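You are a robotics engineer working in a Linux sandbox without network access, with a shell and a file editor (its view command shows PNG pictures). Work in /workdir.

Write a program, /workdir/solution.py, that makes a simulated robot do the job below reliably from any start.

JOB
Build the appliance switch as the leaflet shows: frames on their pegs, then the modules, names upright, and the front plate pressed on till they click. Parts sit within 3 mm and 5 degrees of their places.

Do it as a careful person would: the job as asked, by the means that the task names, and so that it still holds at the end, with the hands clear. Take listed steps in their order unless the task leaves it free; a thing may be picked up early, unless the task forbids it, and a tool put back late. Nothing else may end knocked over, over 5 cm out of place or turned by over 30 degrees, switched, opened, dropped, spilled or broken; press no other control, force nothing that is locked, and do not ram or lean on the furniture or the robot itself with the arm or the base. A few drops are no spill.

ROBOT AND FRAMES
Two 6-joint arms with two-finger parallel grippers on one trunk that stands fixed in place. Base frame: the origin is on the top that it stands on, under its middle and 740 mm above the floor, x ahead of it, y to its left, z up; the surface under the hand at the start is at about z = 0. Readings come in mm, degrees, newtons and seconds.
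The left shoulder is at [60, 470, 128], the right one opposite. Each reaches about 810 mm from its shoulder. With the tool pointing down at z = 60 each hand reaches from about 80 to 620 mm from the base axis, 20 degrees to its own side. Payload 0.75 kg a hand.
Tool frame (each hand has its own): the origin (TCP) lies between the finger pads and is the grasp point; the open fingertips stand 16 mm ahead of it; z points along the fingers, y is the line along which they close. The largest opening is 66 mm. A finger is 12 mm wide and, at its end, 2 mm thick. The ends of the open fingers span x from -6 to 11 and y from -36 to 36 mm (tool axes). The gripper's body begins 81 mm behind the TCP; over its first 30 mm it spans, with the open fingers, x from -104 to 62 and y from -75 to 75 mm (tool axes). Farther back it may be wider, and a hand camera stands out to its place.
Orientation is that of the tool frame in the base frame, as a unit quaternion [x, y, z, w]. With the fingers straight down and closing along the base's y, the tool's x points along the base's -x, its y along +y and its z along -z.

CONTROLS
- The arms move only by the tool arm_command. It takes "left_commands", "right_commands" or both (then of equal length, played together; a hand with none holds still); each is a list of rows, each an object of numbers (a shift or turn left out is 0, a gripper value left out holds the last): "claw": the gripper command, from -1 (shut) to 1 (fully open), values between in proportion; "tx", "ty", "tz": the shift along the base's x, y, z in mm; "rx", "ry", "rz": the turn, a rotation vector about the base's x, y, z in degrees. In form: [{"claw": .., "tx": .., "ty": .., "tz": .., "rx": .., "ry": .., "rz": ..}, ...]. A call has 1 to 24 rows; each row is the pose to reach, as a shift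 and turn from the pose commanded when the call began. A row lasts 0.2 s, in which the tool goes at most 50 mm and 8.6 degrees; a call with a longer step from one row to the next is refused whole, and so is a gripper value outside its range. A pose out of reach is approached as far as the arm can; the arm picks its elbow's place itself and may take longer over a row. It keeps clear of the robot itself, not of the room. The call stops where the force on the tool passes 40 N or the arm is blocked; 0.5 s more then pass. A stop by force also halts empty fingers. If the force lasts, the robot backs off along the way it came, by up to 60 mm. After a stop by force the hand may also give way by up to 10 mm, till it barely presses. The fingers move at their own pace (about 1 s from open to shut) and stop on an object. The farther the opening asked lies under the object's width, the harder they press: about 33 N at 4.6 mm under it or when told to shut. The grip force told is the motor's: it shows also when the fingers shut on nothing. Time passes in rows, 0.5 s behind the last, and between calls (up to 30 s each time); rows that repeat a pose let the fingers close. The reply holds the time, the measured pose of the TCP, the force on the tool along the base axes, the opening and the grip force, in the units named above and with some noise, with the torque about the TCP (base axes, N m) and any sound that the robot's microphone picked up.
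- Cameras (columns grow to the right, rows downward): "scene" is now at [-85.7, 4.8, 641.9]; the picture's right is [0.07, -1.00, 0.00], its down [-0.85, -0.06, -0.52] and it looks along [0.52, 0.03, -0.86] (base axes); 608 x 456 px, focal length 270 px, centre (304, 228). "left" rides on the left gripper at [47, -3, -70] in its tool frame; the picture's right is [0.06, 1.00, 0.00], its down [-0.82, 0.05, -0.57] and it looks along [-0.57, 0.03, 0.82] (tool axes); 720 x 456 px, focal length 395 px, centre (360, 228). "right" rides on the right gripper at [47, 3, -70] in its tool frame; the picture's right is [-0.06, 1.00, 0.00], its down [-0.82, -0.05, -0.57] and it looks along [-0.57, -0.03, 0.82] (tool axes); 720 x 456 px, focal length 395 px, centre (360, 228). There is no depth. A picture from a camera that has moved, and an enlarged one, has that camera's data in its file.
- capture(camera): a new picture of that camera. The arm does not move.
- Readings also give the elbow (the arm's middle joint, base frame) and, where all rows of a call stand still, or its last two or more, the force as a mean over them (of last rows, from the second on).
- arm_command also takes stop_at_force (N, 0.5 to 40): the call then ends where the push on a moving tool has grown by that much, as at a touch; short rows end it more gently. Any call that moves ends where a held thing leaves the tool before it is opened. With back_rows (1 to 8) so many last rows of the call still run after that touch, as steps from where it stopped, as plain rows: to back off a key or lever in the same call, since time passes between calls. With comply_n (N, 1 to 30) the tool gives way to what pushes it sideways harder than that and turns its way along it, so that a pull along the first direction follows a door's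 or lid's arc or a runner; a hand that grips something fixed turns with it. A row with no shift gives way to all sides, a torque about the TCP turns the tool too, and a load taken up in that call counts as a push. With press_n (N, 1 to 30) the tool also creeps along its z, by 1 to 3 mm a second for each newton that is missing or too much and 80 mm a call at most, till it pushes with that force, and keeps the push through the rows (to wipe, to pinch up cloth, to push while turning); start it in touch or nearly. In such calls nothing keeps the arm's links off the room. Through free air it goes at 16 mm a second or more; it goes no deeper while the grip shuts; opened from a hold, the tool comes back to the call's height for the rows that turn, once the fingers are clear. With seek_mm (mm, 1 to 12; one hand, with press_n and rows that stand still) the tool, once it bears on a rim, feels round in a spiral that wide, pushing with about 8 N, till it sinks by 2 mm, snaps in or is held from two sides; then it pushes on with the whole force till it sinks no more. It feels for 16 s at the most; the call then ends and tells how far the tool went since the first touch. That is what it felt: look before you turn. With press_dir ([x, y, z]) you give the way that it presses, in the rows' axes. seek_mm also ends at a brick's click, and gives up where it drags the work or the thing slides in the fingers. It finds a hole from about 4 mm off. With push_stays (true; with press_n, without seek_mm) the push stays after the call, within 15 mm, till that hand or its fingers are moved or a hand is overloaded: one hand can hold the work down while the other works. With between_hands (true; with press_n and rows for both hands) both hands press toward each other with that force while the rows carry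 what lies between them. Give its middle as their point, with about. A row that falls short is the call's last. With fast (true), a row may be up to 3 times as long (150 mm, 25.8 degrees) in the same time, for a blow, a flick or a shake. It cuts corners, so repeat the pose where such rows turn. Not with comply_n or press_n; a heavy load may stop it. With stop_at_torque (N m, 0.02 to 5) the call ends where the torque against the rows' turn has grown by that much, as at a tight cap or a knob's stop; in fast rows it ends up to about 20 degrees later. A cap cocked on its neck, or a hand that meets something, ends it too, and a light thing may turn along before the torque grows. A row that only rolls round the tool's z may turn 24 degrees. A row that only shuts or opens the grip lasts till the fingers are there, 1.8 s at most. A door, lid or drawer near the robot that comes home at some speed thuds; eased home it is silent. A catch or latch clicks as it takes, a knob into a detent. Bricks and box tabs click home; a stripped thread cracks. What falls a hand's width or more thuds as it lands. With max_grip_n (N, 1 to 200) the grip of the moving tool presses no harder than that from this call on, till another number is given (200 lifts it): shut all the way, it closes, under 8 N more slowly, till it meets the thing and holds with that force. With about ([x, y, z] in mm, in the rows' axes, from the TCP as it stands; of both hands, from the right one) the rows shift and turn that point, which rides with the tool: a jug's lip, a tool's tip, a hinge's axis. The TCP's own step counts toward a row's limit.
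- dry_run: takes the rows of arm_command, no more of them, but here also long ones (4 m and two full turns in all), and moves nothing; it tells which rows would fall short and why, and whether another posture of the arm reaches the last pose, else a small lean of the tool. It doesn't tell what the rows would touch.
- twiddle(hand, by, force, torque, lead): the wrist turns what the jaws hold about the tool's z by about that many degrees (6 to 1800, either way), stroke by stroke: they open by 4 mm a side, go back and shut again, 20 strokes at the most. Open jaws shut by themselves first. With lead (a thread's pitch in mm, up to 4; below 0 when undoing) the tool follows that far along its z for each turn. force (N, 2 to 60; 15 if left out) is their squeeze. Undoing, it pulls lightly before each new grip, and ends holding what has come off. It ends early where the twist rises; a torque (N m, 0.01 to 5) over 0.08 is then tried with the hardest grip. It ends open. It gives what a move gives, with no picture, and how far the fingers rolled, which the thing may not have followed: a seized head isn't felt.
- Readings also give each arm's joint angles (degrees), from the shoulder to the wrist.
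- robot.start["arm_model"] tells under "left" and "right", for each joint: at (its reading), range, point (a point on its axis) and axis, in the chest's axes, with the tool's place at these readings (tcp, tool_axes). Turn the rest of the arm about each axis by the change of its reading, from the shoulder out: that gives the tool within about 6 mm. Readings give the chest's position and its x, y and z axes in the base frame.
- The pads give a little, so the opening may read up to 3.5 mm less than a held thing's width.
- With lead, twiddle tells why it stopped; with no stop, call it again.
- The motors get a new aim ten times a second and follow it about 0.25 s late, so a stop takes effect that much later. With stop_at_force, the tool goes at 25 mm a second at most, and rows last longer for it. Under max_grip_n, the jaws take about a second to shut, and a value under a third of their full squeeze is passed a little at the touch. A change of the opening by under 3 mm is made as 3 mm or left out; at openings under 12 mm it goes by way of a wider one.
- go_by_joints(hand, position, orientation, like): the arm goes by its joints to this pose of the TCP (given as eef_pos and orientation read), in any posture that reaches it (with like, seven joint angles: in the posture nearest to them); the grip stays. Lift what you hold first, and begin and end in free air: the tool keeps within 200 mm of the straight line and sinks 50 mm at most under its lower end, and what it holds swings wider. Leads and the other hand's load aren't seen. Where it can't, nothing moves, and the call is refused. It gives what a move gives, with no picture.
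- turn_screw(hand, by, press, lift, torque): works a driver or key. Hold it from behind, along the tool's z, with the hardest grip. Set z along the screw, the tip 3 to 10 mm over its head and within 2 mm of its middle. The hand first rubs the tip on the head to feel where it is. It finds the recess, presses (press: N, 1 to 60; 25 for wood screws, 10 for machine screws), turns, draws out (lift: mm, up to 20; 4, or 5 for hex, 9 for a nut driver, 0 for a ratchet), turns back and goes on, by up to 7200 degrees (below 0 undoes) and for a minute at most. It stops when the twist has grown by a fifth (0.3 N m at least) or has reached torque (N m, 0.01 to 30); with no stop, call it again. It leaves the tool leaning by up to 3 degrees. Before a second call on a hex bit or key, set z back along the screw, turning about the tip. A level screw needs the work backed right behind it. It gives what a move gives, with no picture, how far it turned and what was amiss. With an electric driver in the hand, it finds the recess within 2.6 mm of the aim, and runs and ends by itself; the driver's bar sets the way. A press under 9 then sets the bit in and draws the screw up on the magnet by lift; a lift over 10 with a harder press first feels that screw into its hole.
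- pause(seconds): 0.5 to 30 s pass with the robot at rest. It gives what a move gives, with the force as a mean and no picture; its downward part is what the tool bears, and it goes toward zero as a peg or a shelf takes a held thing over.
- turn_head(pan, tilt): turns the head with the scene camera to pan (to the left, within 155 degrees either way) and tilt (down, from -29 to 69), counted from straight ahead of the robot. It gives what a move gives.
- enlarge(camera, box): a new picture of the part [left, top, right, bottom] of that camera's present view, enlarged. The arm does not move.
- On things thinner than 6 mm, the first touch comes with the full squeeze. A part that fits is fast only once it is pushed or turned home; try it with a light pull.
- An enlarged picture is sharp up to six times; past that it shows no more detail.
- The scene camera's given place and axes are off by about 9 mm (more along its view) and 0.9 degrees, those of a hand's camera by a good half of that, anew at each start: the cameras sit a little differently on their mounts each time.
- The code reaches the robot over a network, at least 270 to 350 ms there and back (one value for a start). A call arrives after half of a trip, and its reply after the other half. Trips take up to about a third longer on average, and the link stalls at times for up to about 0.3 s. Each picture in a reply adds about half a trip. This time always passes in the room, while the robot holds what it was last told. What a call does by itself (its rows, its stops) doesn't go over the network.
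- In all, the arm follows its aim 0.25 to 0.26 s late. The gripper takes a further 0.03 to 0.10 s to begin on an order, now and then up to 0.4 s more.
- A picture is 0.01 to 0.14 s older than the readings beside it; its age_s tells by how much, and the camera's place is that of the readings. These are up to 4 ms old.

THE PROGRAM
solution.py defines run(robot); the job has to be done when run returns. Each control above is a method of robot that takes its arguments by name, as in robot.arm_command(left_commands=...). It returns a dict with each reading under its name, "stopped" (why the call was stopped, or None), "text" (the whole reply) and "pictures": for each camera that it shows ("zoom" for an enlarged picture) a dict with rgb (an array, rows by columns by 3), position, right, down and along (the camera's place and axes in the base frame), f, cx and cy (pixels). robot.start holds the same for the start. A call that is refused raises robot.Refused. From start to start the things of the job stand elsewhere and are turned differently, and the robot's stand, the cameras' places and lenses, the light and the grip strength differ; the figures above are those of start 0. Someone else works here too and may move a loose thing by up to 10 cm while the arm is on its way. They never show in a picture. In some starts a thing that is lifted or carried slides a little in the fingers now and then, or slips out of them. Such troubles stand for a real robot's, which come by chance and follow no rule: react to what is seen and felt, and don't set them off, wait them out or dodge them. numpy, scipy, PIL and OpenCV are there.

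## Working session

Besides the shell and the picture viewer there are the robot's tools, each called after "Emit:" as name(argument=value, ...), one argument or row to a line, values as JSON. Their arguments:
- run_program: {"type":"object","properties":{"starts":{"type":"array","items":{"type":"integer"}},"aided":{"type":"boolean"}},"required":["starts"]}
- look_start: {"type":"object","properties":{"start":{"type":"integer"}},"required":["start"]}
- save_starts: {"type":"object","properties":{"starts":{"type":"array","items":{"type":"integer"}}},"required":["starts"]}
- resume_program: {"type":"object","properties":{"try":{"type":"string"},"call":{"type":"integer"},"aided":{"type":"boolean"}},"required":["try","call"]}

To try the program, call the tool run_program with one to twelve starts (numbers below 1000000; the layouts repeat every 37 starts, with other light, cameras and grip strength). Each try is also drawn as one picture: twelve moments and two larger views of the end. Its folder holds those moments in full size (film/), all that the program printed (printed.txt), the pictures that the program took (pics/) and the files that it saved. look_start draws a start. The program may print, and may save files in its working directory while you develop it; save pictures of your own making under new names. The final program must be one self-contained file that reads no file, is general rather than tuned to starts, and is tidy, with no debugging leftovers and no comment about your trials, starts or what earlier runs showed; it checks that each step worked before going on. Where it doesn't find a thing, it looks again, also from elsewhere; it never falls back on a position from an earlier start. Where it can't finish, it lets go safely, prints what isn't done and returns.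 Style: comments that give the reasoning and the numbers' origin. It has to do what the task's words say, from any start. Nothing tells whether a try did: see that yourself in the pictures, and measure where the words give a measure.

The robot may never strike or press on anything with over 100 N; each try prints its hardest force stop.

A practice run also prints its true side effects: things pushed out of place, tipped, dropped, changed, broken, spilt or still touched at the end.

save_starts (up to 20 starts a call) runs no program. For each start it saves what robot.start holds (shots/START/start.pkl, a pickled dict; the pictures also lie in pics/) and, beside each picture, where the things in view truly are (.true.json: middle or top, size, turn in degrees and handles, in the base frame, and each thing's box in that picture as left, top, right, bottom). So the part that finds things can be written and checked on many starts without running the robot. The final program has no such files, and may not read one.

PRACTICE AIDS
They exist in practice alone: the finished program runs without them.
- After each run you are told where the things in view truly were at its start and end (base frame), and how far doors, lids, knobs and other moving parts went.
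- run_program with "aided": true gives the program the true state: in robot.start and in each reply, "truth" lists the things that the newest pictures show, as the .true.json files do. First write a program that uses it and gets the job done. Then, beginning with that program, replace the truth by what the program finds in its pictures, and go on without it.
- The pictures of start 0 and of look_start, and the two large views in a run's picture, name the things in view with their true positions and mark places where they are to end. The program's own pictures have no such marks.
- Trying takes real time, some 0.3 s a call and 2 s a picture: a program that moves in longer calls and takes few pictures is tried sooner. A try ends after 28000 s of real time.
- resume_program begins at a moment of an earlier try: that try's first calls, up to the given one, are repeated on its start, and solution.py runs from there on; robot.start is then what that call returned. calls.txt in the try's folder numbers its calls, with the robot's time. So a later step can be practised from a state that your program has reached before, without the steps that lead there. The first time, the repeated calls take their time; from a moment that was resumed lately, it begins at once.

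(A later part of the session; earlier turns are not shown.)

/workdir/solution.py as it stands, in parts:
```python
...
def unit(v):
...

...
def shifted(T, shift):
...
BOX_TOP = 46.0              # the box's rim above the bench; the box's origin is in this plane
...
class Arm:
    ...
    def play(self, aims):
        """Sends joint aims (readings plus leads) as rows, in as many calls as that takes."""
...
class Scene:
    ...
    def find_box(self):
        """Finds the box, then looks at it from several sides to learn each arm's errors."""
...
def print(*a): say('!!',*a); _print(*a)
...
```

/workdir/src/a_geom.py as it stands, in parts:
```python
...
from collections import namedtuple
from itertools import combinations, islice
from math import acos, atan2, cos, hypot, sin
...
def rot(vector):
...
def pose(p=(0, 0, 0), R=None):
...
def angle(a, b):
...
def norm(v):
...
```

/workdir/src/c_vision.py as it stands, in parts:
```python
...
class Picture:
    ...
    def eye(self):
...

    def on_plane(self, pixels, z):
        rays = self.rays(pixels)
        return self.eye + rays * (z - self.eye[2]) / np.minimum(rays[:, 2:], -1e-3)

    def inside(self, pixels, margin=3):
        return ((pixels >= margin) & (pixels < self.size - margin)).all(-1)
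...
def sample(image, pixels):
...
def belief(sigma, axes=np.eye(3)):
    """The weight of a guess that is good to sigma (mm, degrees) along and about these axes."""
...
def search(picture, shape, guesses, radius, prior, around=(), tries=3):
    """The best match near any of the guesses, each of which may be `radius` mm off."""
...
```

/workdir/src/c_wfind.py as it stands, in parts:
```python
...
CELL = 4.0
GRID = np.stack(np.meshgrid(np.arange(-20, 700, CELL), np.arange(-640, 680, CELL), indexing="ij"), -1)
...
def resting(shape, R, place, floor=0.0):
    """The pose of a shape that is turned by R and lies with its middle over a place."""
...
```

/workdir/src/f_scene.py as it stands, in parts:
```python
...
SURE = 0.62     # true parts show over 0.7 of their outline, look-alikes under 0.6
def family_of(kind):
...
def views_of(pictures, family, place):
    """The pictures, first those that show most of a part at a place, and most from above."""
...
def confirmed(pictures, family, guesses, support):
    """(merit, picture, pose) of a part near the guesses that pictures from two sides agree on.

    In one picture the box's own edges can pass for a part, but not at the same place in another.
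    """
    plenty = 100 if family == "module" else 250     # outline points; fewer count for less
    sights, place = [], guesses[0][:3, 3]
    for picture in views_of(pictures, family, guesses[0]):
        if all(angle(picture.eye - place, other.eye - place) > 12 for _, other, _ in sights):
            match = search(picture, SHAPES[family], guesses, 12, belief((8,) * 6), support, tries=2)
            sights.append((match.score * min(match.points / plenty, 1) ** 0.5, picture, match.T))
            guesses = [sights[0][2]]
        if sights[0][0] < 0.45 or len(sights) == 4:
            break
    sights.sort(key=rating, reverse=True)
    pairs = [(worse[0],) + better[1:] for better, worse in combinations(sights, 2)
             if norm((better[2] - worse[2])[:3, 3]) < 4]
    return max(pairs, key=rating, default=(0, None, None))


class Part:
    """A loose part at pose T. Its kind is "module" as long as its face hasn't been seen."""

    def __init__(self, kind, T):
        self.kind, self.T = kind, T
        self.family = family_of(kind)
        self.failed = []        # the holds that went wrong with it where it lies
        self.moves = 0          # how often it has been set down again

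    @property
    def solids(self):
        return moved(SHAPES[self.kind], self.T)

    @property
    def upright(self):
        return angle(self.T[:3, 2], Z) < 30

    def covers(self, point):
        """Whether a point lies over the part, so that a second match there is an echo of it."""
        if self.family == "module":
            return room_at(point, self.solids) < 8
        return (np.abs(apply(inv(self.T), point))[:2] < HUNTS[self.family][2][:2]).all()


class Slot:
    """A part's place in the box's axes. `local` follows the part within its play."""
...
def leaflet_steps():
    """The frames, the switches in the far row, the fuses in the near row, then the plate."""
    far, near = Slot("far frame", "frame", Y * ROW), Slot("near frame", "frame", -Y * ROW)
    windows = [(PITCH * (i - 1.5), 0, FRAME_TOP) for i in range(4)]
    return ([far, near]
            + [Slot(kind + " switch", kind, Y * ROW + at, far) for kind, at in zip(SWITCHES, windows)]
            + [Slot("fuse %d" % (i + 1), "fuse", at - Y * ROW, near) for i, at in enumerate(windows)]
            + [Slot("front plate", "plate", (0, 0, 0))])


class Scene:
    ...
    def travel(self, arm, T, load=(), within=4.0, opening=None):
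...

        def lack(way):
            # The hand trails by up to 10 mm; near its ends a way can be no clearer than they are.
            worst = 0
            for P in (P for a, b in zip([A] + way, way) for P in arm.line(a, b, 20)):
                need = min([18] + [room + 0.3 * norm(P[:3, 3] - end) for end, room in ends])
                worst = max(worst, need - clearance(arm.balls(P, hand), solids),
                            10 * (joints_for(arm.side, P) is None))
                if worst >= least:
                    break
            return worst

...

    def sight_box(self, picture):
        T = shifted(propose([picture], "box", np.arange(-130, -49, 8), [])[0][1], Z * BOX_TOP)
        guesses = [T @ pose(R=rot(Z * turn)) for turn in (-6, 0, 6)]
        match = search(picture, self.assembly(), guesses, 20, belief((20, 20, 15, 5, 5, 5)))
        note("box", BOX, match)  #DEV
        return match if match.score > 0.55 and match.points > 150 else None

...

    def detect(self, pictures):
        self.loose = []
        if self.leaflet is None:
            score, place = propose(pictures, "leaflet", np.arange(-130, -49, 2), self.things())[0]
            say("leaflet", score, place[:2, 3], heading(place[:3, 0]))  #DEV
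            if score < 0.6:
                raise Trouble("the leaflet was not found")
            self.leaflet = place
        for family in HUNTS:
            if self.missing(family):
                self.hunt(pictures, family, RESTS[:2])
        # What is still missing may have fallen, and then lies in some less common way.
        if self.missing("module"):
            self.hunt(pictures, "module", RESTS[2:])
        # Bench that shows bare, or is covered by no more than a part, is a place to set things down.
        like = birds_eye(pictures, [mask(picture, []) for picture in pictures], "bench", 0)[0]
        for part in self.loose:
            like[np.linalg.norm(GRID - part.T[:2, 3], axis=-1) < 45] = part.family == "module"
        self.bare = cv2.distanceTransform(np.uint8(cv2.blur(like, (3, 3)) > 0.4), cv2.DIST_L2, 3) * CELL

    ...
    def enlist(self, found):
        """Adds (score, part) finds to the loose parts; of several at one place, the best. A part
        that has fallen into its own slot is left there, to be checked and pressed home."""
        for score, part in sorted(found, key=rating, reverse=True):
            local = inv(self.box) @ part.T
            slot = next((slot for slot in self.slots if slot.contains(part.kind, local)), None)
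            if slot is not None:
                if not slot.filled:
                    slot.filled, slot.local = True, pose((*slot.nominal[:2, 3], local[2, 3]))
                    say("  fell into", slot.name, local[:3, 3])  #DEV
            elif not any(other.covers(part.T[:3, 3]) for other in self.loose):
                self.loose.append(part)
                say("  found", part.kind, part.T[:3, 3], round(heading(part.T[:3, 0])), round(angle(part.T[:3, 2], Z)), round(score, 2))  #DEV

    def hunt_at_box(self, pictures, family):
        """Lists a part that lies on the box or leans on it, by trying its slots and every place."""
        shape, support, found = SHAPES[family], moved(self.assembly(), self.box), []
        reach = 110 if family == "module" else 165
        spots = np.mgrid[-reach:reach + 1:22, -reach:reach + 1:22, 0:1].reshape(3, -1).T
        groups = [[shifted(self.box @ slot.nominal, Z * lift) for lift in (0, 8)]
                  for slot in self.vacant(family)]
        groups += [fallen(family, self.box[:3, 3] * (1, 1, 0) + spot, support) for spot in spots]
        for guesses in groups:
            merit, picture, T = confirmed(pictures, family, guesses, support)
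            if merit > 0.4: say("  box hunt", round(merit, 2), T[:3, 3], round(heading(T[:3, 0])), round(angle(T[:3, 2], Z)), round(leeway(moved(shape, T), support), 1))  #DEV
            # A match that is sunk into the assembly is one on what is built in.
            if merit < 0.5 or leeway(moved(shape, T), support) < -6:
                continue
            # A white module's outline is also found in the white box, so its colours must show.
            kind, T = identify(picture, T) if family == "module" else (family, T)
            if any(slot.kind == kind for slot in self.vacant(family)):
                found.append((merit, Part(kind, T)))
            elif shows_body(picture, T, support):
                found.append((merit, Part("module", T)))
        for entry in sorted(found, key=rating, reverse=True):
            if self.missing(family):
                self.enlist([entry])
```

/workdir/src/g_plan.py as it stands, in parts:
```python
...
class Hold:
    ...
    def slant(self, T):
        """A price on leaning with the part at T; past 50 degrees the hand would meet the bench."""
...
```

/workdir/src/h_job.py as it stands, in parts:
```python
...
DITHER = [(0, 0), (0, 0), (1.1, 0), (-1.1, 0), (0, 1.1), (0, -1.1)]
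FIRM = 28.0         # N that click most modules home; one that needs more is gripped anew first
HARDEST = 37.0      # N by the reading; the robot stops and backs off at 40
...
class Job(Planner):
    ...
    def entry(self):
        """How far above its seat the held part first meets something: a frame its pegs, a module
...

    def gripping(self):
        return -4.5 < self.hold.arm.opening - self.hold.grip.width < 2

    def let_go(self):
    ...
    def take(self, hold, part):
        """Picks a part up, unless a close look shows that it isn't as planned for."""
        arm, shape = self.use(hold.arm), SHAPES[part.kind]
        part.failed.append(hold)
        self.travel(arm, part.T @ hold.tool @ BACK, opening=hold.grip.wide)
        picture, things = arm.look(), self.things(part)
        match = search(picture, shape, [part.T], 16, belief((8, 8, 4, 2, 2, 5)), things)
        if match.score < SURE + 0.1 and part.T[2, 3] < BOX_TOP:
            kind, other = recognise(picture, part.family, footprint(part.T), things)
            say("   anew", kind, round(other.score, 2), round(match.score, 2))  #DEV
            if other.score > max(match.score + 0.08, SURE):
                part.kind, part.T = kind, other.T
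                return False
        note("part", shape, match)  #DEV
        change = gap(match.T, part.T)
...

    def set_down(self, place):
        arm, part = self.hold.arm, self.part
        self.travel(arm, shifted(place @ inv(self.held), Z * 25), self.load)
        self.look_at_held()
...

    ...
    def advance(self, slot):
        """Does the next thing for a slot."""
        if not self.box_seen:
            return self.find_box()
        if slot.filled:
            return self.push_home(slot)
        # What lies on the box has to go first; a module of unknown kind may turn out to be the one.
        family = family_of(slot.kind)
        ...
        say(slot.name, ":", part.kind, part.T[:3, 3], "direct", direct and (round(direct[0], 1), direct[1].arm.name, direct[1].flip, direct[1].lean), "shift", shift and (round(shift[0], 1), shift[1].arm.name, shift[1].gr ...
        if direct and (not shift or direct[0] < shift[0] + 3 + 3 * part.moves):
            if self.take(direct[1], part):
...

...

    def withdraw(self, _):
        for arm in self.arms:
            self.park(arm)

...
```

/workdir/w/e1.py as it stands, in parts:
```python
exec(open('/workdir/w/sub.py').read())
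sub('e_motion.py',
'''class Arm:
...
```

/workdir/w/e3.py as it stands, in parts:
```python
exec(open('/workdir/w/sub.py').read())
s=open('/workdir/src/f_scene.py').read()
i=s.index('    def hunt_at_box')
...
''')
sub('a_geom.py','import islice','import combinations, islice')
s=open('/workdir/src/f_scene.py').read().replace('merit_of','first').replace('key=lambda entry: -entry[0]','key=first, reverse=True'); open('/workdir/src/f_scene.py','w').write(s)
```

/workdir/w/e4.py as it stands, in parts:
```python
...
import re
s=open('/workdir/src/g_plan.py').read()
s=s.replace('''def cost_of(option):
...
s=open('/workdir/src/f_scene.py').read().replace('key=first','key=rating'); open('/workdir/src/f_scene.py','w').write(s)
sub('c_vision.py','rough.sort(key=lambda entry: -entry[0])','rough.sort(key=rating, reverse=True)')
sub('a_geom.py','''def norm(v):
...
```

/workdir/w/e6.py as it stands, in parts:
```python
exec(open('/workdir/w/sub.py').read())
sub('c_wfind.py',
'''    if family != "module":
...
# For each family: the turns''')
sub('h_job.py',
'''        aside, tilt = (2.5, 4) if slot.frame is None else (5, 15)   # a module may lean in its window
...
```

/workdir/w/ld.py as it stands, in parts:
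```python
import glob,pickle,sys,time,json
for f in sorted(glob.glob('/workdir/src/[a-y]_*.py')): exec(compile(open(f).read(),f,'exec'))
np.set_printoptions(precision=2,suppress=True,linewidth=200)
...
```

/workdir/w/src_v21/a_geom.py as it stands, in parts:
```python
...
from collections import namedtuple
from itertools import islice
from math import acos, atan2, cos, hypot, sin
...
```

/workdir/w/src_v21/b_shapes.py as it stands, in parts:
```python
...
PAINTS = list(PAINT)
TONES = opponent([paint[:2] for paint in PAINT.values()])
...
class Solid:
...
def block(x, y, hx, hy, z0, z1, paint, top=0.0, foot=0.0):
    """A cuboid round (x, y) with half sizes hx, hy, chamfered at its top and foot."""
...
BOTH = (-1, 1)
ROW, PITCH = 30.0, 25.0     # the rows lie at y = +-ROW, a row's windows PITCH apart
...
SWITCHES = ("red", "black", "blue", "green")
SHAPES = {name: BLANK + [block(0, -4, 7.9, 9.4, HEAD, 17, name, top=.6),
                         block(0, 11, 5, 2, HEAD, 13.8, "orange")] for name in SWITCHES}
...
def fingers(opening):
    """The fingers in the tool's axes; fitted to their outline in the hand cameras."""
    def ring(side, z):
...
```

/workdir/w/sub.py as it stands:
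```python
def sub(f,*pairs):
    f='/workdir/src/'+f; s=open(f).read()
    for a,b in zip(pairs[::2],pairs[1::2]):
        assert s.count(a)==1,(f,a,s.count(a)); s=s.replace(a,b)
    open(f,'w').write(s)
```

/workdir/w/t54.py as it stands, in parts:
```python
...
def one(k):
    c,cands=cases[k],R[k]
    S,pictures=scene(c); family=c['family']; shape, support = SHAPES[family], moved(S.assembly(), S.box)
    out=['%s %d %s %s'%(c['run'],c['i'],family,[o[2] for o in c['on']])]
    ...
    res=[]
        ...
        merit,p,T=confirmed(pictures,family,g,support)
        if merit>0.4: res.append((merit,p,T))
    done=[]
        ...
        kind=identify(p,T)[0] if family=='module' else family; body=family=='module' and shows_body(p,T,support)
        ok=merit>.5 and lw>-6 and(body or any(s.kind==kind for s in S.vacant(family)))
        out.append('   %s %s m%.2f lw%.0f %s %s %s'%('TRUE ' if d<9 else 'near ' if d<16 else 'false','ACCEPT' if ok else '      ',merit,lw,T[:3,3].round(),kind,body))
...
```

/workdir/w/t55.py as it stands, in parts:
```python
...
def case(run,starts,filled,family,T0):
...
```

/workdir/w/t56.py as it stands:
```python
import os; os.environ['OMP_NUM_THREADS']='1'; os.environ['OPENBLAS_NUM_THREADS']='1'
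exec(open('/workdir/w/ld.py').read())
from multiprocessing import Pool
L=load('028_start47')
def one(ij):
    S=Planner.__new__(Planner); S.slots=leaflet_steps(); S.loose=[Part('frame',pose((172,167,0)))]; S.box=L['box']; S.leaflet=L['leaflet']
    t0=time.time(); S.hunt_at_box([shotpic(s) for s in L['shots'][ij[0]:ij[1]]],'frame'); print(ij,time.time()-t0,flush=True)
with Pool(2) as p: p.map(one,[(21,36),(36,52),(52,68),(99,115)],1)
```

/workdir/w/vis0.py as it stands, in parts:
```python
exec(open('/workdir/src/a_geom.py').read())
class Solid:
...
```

```bash
cd /workdir && cat > w/e7.py <<'E'
exec(open('/workdir/w/sub.py').read())
s=open('/workdir/src/f_scene.py').read()
i=s.index('    plenty = 100 if'); j=s.index('    sights.sort(')
s=s[:i]+'''    plenty = 100 if family == "module" else 250     # outline points; fewer count for less

    def sight(picture, guesses, tries):
        match = search(picture, SHAPES[family], guesses, 12, belief((8,) * 6), support, tries)
        return match.score * min(match.points / plenty, 1) ** 0.5, picture, match.T

    views = views_of(pictures, family, guesses[0])
    best = sight(views[0], guesses, 2)
    if best[0] > 0.25:      # a fit from a wrong tilt finds only some of the edges
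        tilted = [best[2] @ pose(R=rot(axis * 12)) for axis in (X, -X, Y / 2, -Y / 2, Z / 2, -Z / 2)]
        best = max(best, sight(views[0], tilted, 6), key=rating)
    sights, place = [best], best[2][:3, 3]
    for picture in views[1:] if best[0] > 0.45 else ():
        apart = min(angle(picture.eye - place, other.eye - place) for _, other, _ in sights)
        if apart > 12 and len(sights) < 4:
            sights.append(sight(picture, [best[2]], 2))
'''+s[j:]
open('/workdir/src/f_scene.py','w').write(s)
E
python3 w/e7.py; timeout 570 python3 w/t56.py
```

```text
  box hunt 0.6 [350.03 -59.46  49.83] -101 11 -0.1
  box hunt 0.59 [350.02 -59.46  49.83] 79 11 -0.1
  box hunt 0.56 [352.38 -60.2   49.65] 79 11 0.4
  found frame [350.03 -59.46  49.83] -101 11 0.6
(21, 36) 128.45605492591858
  box hunt 0.57 [351.14 -59.41  50.13] 79 11 1.0
  found frame [351.14 -59.41  50.13] 79 11 0.57
(36, 52) 134.97675919532776
  box hunt 0.5 [352.05 -60.07  49.85] 79 11 0.7
  box hunt 0.57 [351.52 -59.37  49.99] 79 11 0.9
  box hunt 0.62 [408.71 -45.43  43.58] 117 42 15.3
  box hunt 0.5 [ 470.21 -125.33   -2.12] 107 35 -20.7
  found frame [408.71 -45.43  43.58] 117 42 0.62
(52, 68) 140.98142433166504
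  box hunt 0.57 [352.39 -60.2   49.74] 79 11 0.5
  box hunt 0.48 [368.58 -63.73  52.08] 74 44 -0.3
  box hunt 0.59 [387.63  -5.33  54.62] 60 42 19.7
  box hunt 0.43 [409.36 -45.98  43.06] 118 42 14.0
  box hunt 0.66 [406.68  15.42  39.98] 70 42 9.5
  found frame [406.68  15.42  39.98] 70 42 0.66
(99, 115) 140.99086117744446
```

```bash
cd /workdir && cat > w/e8.py <<'E'
exec(open('/workdir/w/sub.py').read())
s=open('/workdir/src/f_scene.py').read()
i=s.index('    sights.sort('); j=s.index('class Part:')
s=s[:i]+'''    good = sorted((entry for entry in sights if entry[0] > 0.45), key=rating, reverse=True)
    totals = [(sum(merit for merit, _, other in good if norm((other - T)[:3, 3]) < 4), picture, T)
              for _, picture, T in good]
    return max(totals, key=rating, default=(0, None, None))


'''+s[j:]
open('/workdir/src/f_scene.py','w').write(s)
sub('f_scene.py',
'''    """(merit, picture, pose) of a part near the guesses that pictures from two sides agree on.

    In one picture the box's own edges can pass for a part, but not at the same place in another.
''','''    """(merit, picture, pose) of a part near the guesses; each picture that agrees adds up to 1.

    In one picture the box's own edges can pass for a part, but not at the same place in another.
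''',
'''            if merit > 0.4: say''','''            if merit > 1: say''',
'''            if merit < 0.5 or leeway''','''            if merit <= 1 or leeway''')
sub('a_geom.py','import combinations, islice','import islice')
E
python3 w/e8.py; sed -i 's/if merit>0.4:/if merit>0.9:/; s/ok=merit>.5/ok=merit>1/' w/t54.py; python3 w/t54.py | grep -v "^0" | sort | awk '{print $1,$2,$3,$4}' | column -c 160; timeout 400 python3 w/t56.py
```

```text
  box hunt 2.31 [350.03 -59.46  49.83] -101 11 -0.1
  box hunt 2.31 [350.02 -59.46  49.83] 79 11 -0.1
  box hunt 2.11 [352.38 -60.2   49.65] 79 11 0.4
  found frame [350.03 -59.46  49.83] -101 11 2.31
(21, 36) 140.83036017417908
  box hunt 2.2 [351.14 -59.41  50.13] 79 11 1.0
  found frame [351.14 -59.41  50.13] 79 11 2.2
(36, 52) 146.8594470024109
  box hunt 2.1 [348.95 -60.05  50.56] 78 11 0.8
  box hunt 2.19 [351.52 -59.37  49.99] 79 11 0.9
  box hunt 1.39 [408.71 -45.43  43.58] 117 42 15.3
  box hunt 1.05 [ 470.21 -125.33   -2.12] 107 35 -20.7
  found frame [351.52 -59.37  49.99] 79 11 2.19
(52, 68) 152.51971912384033
  box hunt 2.17 [351.2  -59.77  50.15] 79 11 1.0
  box hunt 1.1 [368.58 -63.73  52.08] 74 44 -0.3
  box hunt 1.33 [387.63  -5.33  54.62] 60 42 19.7
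  box hunt 1.38 [406.68  15.42  39.98] 70 42 9.5
  found frame [351.2  -59.77  50.15] 79 11 2.17
(99, 115) 152.47323203086853bash: column: command not found
```

```bash
cd /workdir && python3 w/t54.py | cut -c1-75 | grep -E "^0|ACCEPT|TRUE"
```

```text
023_start62 97 module [[279.0, 19.0, 66.0], [251.0, -22.0, 74.0]]
   TRUE  ACCEPT m1.30 lw2 [276.  20.  67.] module True
024_start62 47 module [[263.0, -6.0, 74.0]]
   TRUE  ACCEPT m3.24 lw2 [259.  -8.  78.] red False
024_start62 79 module [[286.0, -25.0, 74.0]]
   TRUE  ACCEPT m2.91 lw2 [283. -26.  78.] blue False
024_start63 55 frame [array([261.17, -61.23,  50.  ])]
   TRUE  ACCEPT m2.28 lw-0 [262. -61.  46.] frame False
024_start63 72 frame [array([261.17, -61.23,  50.  ])]
   TRUE  ACCEPT m2.92 lw-0 [261. -61.  46.] frame False
024_start63 92 module []
024_start63 140 module []
024_start63 181 module [[270.0, -83.0, 72.0]]
   TRUE  ACCEPT m2.67 lw2 [270. -85.  78.] fuse False
024_start64 46 module [[322.0, -29.0, 66.0]]
   TRUE  ACCEPT m2.93 lw1 [321. -26.  66.] module True
024_start64 136 module [[328.0, -3.0, 66.0], [243.0, -20.0, 72.0]]
   TRUE  ACCEPT m2.19 lw1 [242. -19.  77.] fuse False
024_start64 167 module [[273.0, -100.0, 72.0]]
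   TRUE  ACCEPT m2.39 lw3 [270. -99.  79.] fuse False
024_start66 65 module [[298.0, 17.0, 74.0]]
   TRUE  ACCEPT m2.99 lw1 [292.  15.  77.] blue False
024_start66 104 module []
024_start66 133 module [[270.0, 28.0, 72.0]]
   TRUE  ACCEPT m1.69 lw2 [264.  29.  75.] fuse True
024_start66 153 module []
025_start61 21 plate [[276.0, 124.0, 43.0]]
   TRUE  ACCEPT m2.85 lw4 [271. 121.  37.] plate False
025_start61 139 plate [[292.0, 70.0, 66.0]]
   TRUE  ACCEPT m2.58 lw7 [291.  67.  57.] plate False
026_start61 21 plate [[274.0, 124.0, 43.0]]
   TRUE  ACCEPT m2.83 lw3 [271. 120.  36.] plate False
026_start61 37 plate [[273.0, 125.0, 43.0]]
   TRUE  ACCEPT m2.79 lw4 [272. 122.  36.] plate False
026_start61 55 plate [[293.0, 64.0, 67.0]]
   TRUE  ACCEPT m2.34 lw10 [291.  62.  60.] plate False
026_start61 72 plate [[293.0, 64.0, 67.0]]
   TRUE  ACCEPT m2.56 lw11 [290.  62.  60.] plate False
026_start61 88 plate [[293.0, 64.0, 67.0]]
   TRUE  ACCEPT m2.61 lw11 [290.  62.  60.] plate False
026_start61 105 plate [[293.0, 64.0, 67.0]]
   TRUE  ACCEPT m2.32 lw11 [291.  62.  60.] plate False
```

```bash
cd /workdir && cat > w/e9.py <<'E'
exec(open('/workdir/w/sub.py').read())
sub('h_job.py',
'''        if not self.box_seen:
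            return self.find_box()
''','''        if not self.box_seen:
            # A box that a dropped part covers isn't found anew; each step sights it in any case.
            self.box_seen = self.box is not None
            return self.find_box()
''')
s=open('/workdir/src/a_geom.py').read()
s='''"""Builds the appliance grid switch: two frames, four switches, four fuses and the front plate.

The arms are soft and their readings are some mm and degrees off, while a module has less than 1 mm
of play. So all fine positions come from the hand cameras: the shapes of the box, the part and the
fingers are fitted to one picture, and the hand is moved by the difference. A part counts as done
once it is seen in its place or is heard to click. Whatever goes wrong leads to a new look round.
"""

'''+s
open('/workdir/src/a_geom.py','w').write(s)
E
python3 w/e9.py
cat > w/final.py <<'E'
import glob,ast
src=''.join(open(f).read() for f in sorted(glob.glob('/workdir/src/[a-y]_*.py')))
out=[l.replace('#FINAL ','') for l in src.split('\n') if '#DEV' not in l]
s='\n'.join(out).rstrip('\n')+'\n'; ast.parse(s); open('/workdir/solution.py','w').write(s)
E
python3 w/final.py; wc -l solution.py; awk 'length>100{print FNR": "length}' solution.py | wc -l; awk 'length>100{print FNR": "$0}' solution.py | cut -c1-125; python3 -m pyflakes solution.py 2>&1 | head; grep -nE "say\(|note\(|status\(|TRACE|SHOTS|IDS|sabotage|STOP\b|truth|open\(" solution.py
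```

```text
1866 solution.py
28
172: BOX = ([block(0, 0, 100, 95, -BOX_TOP, -34.4, "wood"), block(0, 0, 52.1, 68.1, -34.4, -31, "hollow")]
245:         depth[i], paint[i], normal[i] = enter[hit], solid.paint, solid.normals[entries[hit].argmax(1)]
268:     odds = cv2.GaussianBlur(counts, (0, 0), 1) * np.exp(-((u + v) / 0.17) ** 2 - ((u - v) / 0.4) ** 2)
341:         start, along = np.repeat(ends[:, 0], counts, 0), np.repeat(ends[:, 1] - ends[:, 0], counts, 0)
526: GRID = np.stack(np.meshgrid(np.arange(-20, 700, CELL), np.arange(-640, 680, CELL), indexing="ij"), -1)
545:     hue = np.linalg.norm(colours[..., 1:] / bright[..., None] - known[1:] / (known[0] + 10), axis=-1)
565:         weight = picture.inside(pixels) * (1 - sample(covered, pixels / 6)) * steep ** 6 * (steep > 0.55)
582:             right, shown = (cv2.filter2D(layer, -1, ring / ring.sum(), borderType=cv2.BORDER_CONSTANT)
602:     """The height of the solids' top (side 1) or underside (side -1) at points of the plane z = 0."""
690:     return seen.mean() > 0.25 and np.percentile(bright[seen], 75) < 1.5 * TONES[paint[seen][0], 0, 0]
697:         groups = [[resting(shape, rot(Z * yaw) @ rest, place[:3, 3]) for yaw in range(0, period, 20)]
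771:     """Fingers down, turned by yaw; a positive lean swings the camera's view toward straight down."""
856:         """Colour cast and mount from the pictures so far; in their mean only the fingers are sharp."""
1046:          + [stud(60, 470 * side, r, 0, z, "black") for side in BOTH for r, z in ((112, 22), (62, 150))])
1092:         tilted = [best[2] @ pose(R=rot(axis * 12)) for axis in (X, -X, Y / 2, -Y / 2, Z / 2, -Z / 2)]
1155:             + [Slot(kind + " switch", kind, Y * ROW + at, far) for kind, at in zip(SWITCHES, windows)]
1156:             + [Slot("fuse %d" % (i + 1), "fuse", at - Y * ROW, near) for i, at in enumerate(windows)]
1189:             return shifted(P, Z * (height - P[2, 3]) - unit(out) * np.clip(norm(out) - 250, 0, pull))
1297:         # Bench that shows bare, or is covered by no more than a part, is a place to set things down.
1301:         self.bare = cv2.distanceTransform(np.uint8(cv2.blur(like, (3, 3)) > 0.4), cv2.DIST_L2, 3) * CELL
1483:         firsts, seconds = (sorted(holds, key=lambda option: option[0] + option[1].slant(pose(R=rest)))[:8]
1486:         free = (self.bare > (32 if part.family == "module" else 80)) & (np.abs(GRID[..., 0] - 260) < 180)
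1495:                                      key=rating, default=(np.inf, None)) for holds in (firsts, seconds))
1524:     """Goes down toward T in 4 mm steps, which press with under 10 N, to a height or a standstill."""
1568:         """Sees how the part sits in the fingers now; it may slide along them and tip between them."""
1594:         """The box's pose as this picture has it, and as it would be judging by the slot's row alone:
1729:         lifts = (0,) if slot.home else {"frame": (0, 8), "plate": (0, 4, 9)}.get(slot.kind, (0, 7, 14))
1748:             slot.local = shifted(slot.nominal, Z * 8)   # where modules come to rest before the click
python3.13: No module named pyflakes
```

```bash
cd /workdir && cp solution.py w/before_tidy.py && cat > w/e10.py <<'E'
exec(open('/workdir/w/sub.py').read())
sub('b_shapes.py',
'''"wood"), block(0, 0, 52.1, 68.1, -34.4, -31, "hollow")]''','''"wood"),
        block(0, 0, 52.1, 68.1, -34.4, -31, "hollow")]''',
'''        depth[i], paint[i], normal[i] = enter[hit], solid.paint, solid.normals[entries[hit].argmax(1)]
''','''        depth[i], paint[i] = enter[hit], solid.paint
        normal[i] = solid.normals[entries[hit].argmax(1)]
''')
sub('c_vision.py',
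'''    odds = cv2.GaussianBlur(counts, (0, 0), 1) * np.exp(-((u + v) / 0.17) ** 2 - ((u - v) / 0.4) ** 2)
''','''    usual = np.exp(-((u + v) / 0.17) ** 2 - ((u - v) / 0.4) ** 2)
    odds = cv2.GaussianBlur(counts, (0, 0), 1) * usual
''',
'''        start, along = np.repeat(ends[:, 0], counts, 0), np.repeat(ends[:, 1] - ends[:, 0], counts, 0)
''','''        start = np.repeat(ends[:, 0], counts, 0)
        along = np.repeat(ends[:, 1] - ends[:, 0], counts, 0)
''')
sub('c_wfind.py',
'''GRID = np.stack(np.meshgrid(np.arange(-20, 700, CELL), np.arange(-640, 680, CELL), indexing="ij"), -1)
''','''GRID = np.stack(np.mgrid[-20:700:CELL, -640:680:CELL], -1)      # all that the hands can reach
''',
'''    hue = np.linalg.norm(colours[..., 1:] / bright[..., None] - known[1:] / (known[0] + 10), axis=-1)
''','''    tint = colours[..., 1:] / bright[..., None]
    hue = np.linalg.norm(tint - known[1:] / (known[0] + 10), axis=-1)
''',
'''        weight = picture.inside(pixels) * (1 - sample(covered, pixels / 6)) * steep ** 6 * (steep > 0.55)
''','''        clear = picture.inside(pixels) * (1 - sample(covered, pixels / 6))
        weight = clear * steep ** 6 * (steep > 0.55)    # a slanting view smears things sideways
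''',
'''            right, shown = (cv2.filter2D(layer, -1, ring / ring.sum(), borderType=cv2.BORDER_CONSTANT)
''','''            ring /= ring.sum()
            right, shown = (cv2.filter2D(layer, -1, ring, borderType=cv2.BORDER_CONSTANT)
''',
'''"""The height of the solids' top (side 1) or underside (side -1) at points of the plane z = 0."""''','''"""The height of the solids' top (side 1) or underside (side -1) over points of the bench."""''',
'''    return seen.mean() > 0.25 and np.percentile(bright[seen], 75) < 1.5 * TONES[paint[seen][0], 0, 0]
''','''    black = TONES[PAINTS.index("black"), 0, 0]
    return seen.mean() > 0.25 and np.percentile(bright[seen], 75) < 1.5 * black
''',
'''        groups = [[resting(shape, rot(Z * yaw) @ rest, place[:3, 3]) for yaw in range(0, period, 20)]
                  for rest, period in rests]
''','''        groups = [[resting(shape, rot(Z * yaw) @ rest, place[:3, 3])
                   for yaw in range(0, period, 20)] for rest, period in rests]
''')
sub('d_arm.py',
'''"""Fingers down, turned by yaw; a positive lean swings the camera's view toward straight down."""''','''"""Fingers down, turned by yaw; a positive lean makes the camera look more steeply down."""''')
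sub('e_motion.py',
'''"""Colour cast and mount from the pictures so far; in their mean only the fingers are sharp."""''','''"""Colour cast and mount from the last pictures; their mean blurs all but the fingers."""''')
sub('f_scene.py',
'''for side in BOTH for r, z in ((112, 22), (62, 150))])''','''for side in BOTH
            for r, z in ((112, 22), (62, 150))])''',
'''        tilted = [best[2] @ pose(R=rot(axis * 12)) for axis in (X, -X, Y / 2, -Y / 2, Z / 2, -Z / 2)]
''','''        tilted = [best[2] @ pose(R=rot(s * turn)) for turn in (12 * X, 6 * Y, 6 * Z) for s in BOTH]
''',
'''    return ([far, near]
            + [Slot(kind + " switch", kind, Y * ROW + at, far) for kind, at in zip(SWITCHES, windows)]
            + [Slot("fuse %d" % (i + 1), "fuse", at - Y * ROW, near) for i, at in enumerate(windows)]
            + [Slot("front plate", "plate", (0, 0, 0))])
''','''    switches = [Slot(kind + " switch", kind, at + Y * ROW, far)
                for kind, at in zip(SWITCHES, windows)]
    fuses = [Slot("fuse %d" % i, "fuse", at - Y * ROW, near) for i, at in enumerate(windows, 1)]
    return [far, near] + switches + fuses + [Slot("front plate", "plate", (0, 0, 0))]
''',
'''            return shifted(P, Z * (height - P[2, 3]) - unit(out) * np.clip(norm(out) - 250, 0, pull))
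''','''            inward = -unit(out) * np.clip(norm(out) - 250, 0, pull)
            return shifted(P, Z * (height - P[2, 3]) + inward)
''',
'''        # Bench that shows bare, or is covered by no more than a part, is a place to set things down.
''','''        # Things may be set down where the bench shows bare, or will be once a module is gone.
''',
'''        self.bare = cv2.distanceTransform(np.uint8(cv2.blur(like, (3, 3)) > 0.4), cv2.DIST_L2, 3) * CELL
''','''        bare = np.uint8(cv2.blur(like, (3, 3)) > 0.4)
        self.bare = cv2.distanceTransform(bare, cv2.DIST_L2, 3) * CELL
''')
sub('g_plan.py',
'''        firsts, seconds = (sorted(holds, key=lambda option: option[0] + option[1].slant(pose(R=rest)))[:8]
                           for holds in (firsts, seconds))
        shape = SHAPES[part.kind]
        free = (self.bare > (32 if part.family == "module" else 80)) & (np.abs(GRID[..., 0] - 260) < 180)
''','''        def promise(option):
            return option[0] + option[1].slant(pose(R=rest))
        firsts, seconds = (sorted(holds, key=promise)[:8] for holds in (firsts, seconds))
        shape, radius = SHAPES[part.kind], 32 if part.family == "module" else 80
        free = (self.bare > radius) & (np.abs(GRID[..., 0] - 260) < 180)
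''',
'''                                     key=rating, default=(np.inf, None)) for holds in (firsts, seconds))
''','''                                     key=rating, default=(np.inf, None))
                                 for holds in (firsts, seconds))
''')
sub('h_job.py',
'''"""Goes down toward T in 4 mm steps, which press with under 10 N, to a height or a standstill."""''','''"""Goes down toward T to a height or a standstill, in 4 mm steps that press with under 10 N."""''',
'''"""Sees how the part sits in the fingers now; it may slide along them and tip between them."""''','''"""Sees how the part sits in the fingers now; it may slide and tip between them."""''',
'''        """The box's pose as this picture has it, and as it would be judging by the slot's row alone:
''','''        """The box's pose as this picture has it, and as judged by the slot's row alone, since
''',
'''        lifts = (0,) if slot.home else {"frame": (0, 8), "plate": (0, 4, 9)}.get(slot.kind, (0, 7, 14))
''','''        lifts = (0,) if slot.home else LIFTS[family_of(slot.kind)]
''',
'''            slot.local = shifted(slot.nominal, Z * 8)   # where modules come to rest before the click
''','''            slot.local = shifted(slot.nominal, Z * 8)   # where a module rests before its click
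''',
'''FIRM = 28.0 ''','''# Heights (mm) above its seat at which a part may stop: on the pegs, the heads or its own catches.
LIFTS = {"frame": (0, 8), "plate": (0, 4, 9), "module": (0, 7, 14)}
FIRM = 28.0 ''')
E
python3 w/e10.py && python3 w/final.py && awk 'length>100{print FNR": "$0}' solution.py; cat > w/lint.py <<'E'
import ast,builtins,collections,re
s=open('/workdir/solution.py').read(); t=ast.parse(s)
words=collections.Counter(re.findall(r'[A-Za-z_]\w*',s))
defs=set()
for n in ast.walk(t):
    if isinstance(n,(ast.FunctionDef,ast.ClassDef)): defs.add(n.name)
    if isinstance(n,ast.Name) and isinstance(n.ctx,ast.Store): defs.add(n.id)
    if isinstance(n,ast.Attribute) and isinstance(n.ctx,ast.Store): defs.add(n.attr)
    if isinstance(n,ast.alias): defs.add(n.asname or n.name)
    if isinstance(n,ast.arg): defs.add(n.arg)
    if isinstance(n,ast.ExceptHandler) and n.name: defs.add(n.name)
print('once:',[d for d in defs if words[d]==1])
print('undefined:',{n.id for n in ast.walk(t) if isinstance(n,ast.Name) and n.id not in defs and not hasattr(builtins,n.id)})
for f in ast.walk(t):
    if isinstance(f,ast.FunctionDef):
        st={n.id for n in ast.walk(f) if isinstance(n,ast.Name) and isinstance(n.ctx,ast.Store)}|{a.arg for a in f.args.args}
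        ld={n.id for n in ast.walk(f) if isinstance(n,ast.Name) and isinstance(n.ctx,ast.Load)}
        if st-ld-{'_','self'}: print('unused in',f.name,st-ld-{'_','self'})
loads={n.attr for n in ast.walk(t) if isinstance(n,ast.Attribute) and isinstance(n.ctx,ast.Load)}
print('attrs never read:',{n.attr for n in ast.walk(t) if isinstance(n,ast.Attribute) and isinstance(n.ctx,ast.Store)}-loads)
E
python3 w/lint.py; python3 - <<'E'
import importlib.util,numpy as np
def L(p):
    sp=importlib.util.spec_from_file_location('m',p); m=importlib.util.module_from_spec(sp); sp.loader.exec_module(m); return m
a,b=L('/workdir/w/before_tidy.py'),L('/workdir/solution.py')
print(a.GRID.shape,b.GRID.shape,np.array_equal(a.GRID,b.GRID),b.GRID.dtype,[(s.name,s.nominal[:3,3].tolist()) for s in a.leaflet_steps()]==[(s.name,s.nominal[:3,3].tolist()) for s in b.leaflet_steps()])
E
```

```text
once: ['on_plane', 'run', '__len__']
undefined: set()
unused in propose {'score'}
unused in enlist {'score'}
attrs never read: set()
(180, 330, 2) (180, 330, 2) True float64 True
```

```bash
cd /workdir && cat > w/e11.py <<'E'
exec(open('/workdir/w/sub.py').read())
sub('c_vision.py','''    def on_plane(self, pixels, z):
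        rays = self.rays(pixels)
        return self.eye + rays * (z - self.eye[2]) / np.minimum(rays[:, 2:], -1e-3)

''','')
sub('f_scene.py','for score, part in sorted(found','for _, part in sorted(found','round(score, 2))  #DEV\n\n    def hunt_at_box','round(_, 2))  #DEV\n\n    def hunt_at_box',
'''    pictures=''' if False else '''    def detect(self, pictures):
''','''    def detect(self, pictures):
        """Finds the leaflet, the loose parts and the bare bench in pictures from all over it."""
''',
'''    def sight_box(self, picture):
''','''    def sight_box(self, picture):
        """The box in a picture, if it shows well; its near side faces the robot, give or take."""
''',
'''        def lack(way):
            # The hand trails by up to 10 mm; near its ends a way can be no clearer than they are.
''','''        def lack(way):
            # 18 mm of room, as the hand trails by up to 10; less near ends that have less.
''')
sub('h_job.py',
'''    def gripping(self):
''','''    def gripping(self):
        """The pads give, so the opening reads up to 3.5 mm less than the part's width."""
''',
'''    def set_down(self, place):
''','''    def set_down(self, place):
        """Stands the held part on the bench, feeling its way down for the last 9 mm."""
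''',
'''        if match.score < SURE + 0.1 and part.T[2, 3] < BOX_TOP:
''','''        # A poor fit means that the part was moved, or lies otherwise than it seemed from afar.
        if match.score < SURE + 0.1 and part.T[2, 3] < BOX_TOP:
''',
'''        if direct and (not shift or''','''        # Each setting down is a further risk, and counts the more the oftener it has been done.
        if direct and (not shift or''',
'''    def withdraw(self, _):
''','''    def withdraw(self, _slot):
''')
E
python3 w/e11.py && python3 w/final.py && python3 w/lint.py && awk 'length>100{print FNR": "$0}' solution.py; cp -r src w/src_v22; cp solution.py w/final_v22.py; sed -n '/^def confirmed/,/^class Part/p' solution.py; tail -n 28 solution.py
```

```text
once: ['_slot', 'run', '__len__']
undefined: set()
unused in propose {'score'}
unused in withdraw {'_slot'}
attrs never read: set()
def confirmed(pictures, family, guesses, support):
    """(merit, picture, pose) of a part near the guesses; each picture that agrees adds up to 1.

    In one picture the box's own edges can pass for a part, but not at the same place in another.
    """
    plenty = 100 if family == "module" else 250     # outline points; fewer count for less

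    def sight(picture, guesses, tries):
        match = search(picture, SHAPES[family], guesses, 12, belief((8,) * 6), support, tries)
        return match.score * min(match.points / plenty, 1) ** 0.5, picture, match.T

    views = views_of(pictures, family, guesses[0])
    best = sight(views[0], guesses, 2)
    if best[0] > 0.25:      # a fit from a wrong tilt finds only some of the edges
        tilted = [best[2] @ pose(R=rot(s * turn)) for turn in (12 * X, 6 * Y, 6 * Z) for s in BOTH]
        best = max(best, sight(views[0], tilted, 6), key=rating)
    sights, place = [best], best[2][:3, 3]
    for picture in views[1:] if best[0] > 0.45 else ():
        apart = min(angle(picture.eye - place, other.eye - place) for _, other, _ in sights)
        if apart > 12 and len(sights) < 4:
            sights.append(sight(picture, [best[2]], 2))
    good = sorted((entry for entry in sights if entry[0] > 0.45), key=rating, reverse=True)
    totals = [(sum(merit for merit, _, other in good if norm((other - T)[:3, 3]) < 4), picture, T)
              for _, picture, T in good]
    return max(totals, key=rating, default=(0, None, None))


class Part:
            return False

    def withdraw(self, _slot):
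        for arm in self.arms:
            self.park(arm)

    def build(self):
        """Frames, modules, plate. Within each stage the order is free, so a slot that gives trouble
        waits for the next round, when what lay in its part's way may be gone."""
        for family in ("frame", "module", "plate"):
            stage = [slot for slot in self.slots if family_of(slot.kind) == family]
            for slot in stage * ROUNDS:
                self.forget_clicks()
                for _ in range(PASSES):
                    if not slot.home and self.knocks < KNOCKS:
                        self.attempt(self.advance, slot)
            if not all(slot.home for slot in stage):
                break
        for _ in range(PASSES):
            if self.attempt(self.withdraw, stage[-1]):
                break


def run(robot):
    job = Job(robot)
    job.build()
    missing = [slot.name for slot in job.slots if not slot.home]
    print("Not done: " + ", ".join(missing) if missing else "The switch is built.")
```

```bash
cd /workdir; ls; wc -l solution.py; python3 w/lint.py; cmp solution.py w/final_v22.py && echo same; python3 -c "import ast;ast.parse(open('solution.py').read())"; sed -n 1,80p solution.py
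```

```text
pics
runs
shots
solution.py
src
start0
w
1883 solution.py
once: ['run', '_slot', '__len__']
undefined: set()
unused in propose {'score'}
unused in withdraw {'_slot'}
attrs never read: set()
same
"""Builds the appliance grid switch: two frames, four switches, four fuses and the front plate.

The arms are soft and their readings are some mm and degrees off, while a module has less than 1 mm
of play. So all fine positions come from the hand cameras: the shapes of the box, the part and the
fingers are fitted to one picture, and the hand is moved by the difference. A part counts as done
once it is seen in its place or is heard to click. Whatever goes wrong leads to a new look round.
"""

import copy
import re
from collections import namedtuple
from itertools import islice
from math import acos, atan2, cos, hypot, sin

import cv2
import numpy as np
from scipy.optimize import least_squares
from scipy.spatial.transform import Rotation

# ---------------------------------------------------------------------------------------------
# Poses. A pose is a 4 x 4 matrix; lengths are in mm and angles in degrees.
# ---------------------------------------------------------------------------------------------

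X, Y, Z = np.eye(3)


def unit(v):
    return v / (np.linalg.norm(v, axis=-1, keepdims=True) + 1e-12)


def rot(vector):
    return cv2.Rodrigues(np.radians(np.asarray(vector, float)))[0]


def rotvec(R):
    return Rotation.from_matrix(R).as_rotvec(degrees=True)


def pose(p=(0, 0, 0), R=None):
    T = np.eye(4)
    T[:3, 3] = p
    if R is not None:
        T[:3, :3] = R
    return T


def inv(T):
    return pose(-T[:3, :3].T @ T[:3, 3], T[:3, :3].T)


def apply(T, points):
    return np.asarray(points, float) @ T[:3, :3].T + T[:3, 3]


def nudge(T, step):
    """T shifted by step[:3] and turned about its origin by step[3:], both in the outer axes."""
    return pose(T[:3, 3] + step[:3], rot(step[3:]) @ T[:3, :3])


def gap(A, B):
    """The step that nudges B onto A."""
    return np.r_[A[:3, 3] - B[:3, 3], rotvec(A[:3, :3] @ B[:3, :3].T)]


def shifted(T, shift):
    return pose(T[:3, 3] + shift, T[:3, :3])


def heading(v):
    return np.degrees(np.arctan2(v[1], v[0]))


def wrap(angle, period=360.0):
    return (angle + period / 2) % period - period / 2


def angle(a, b):
    return np.degrees(np.arccos(np.clip(unit(a) @ unit(b), -1, 1)))
```

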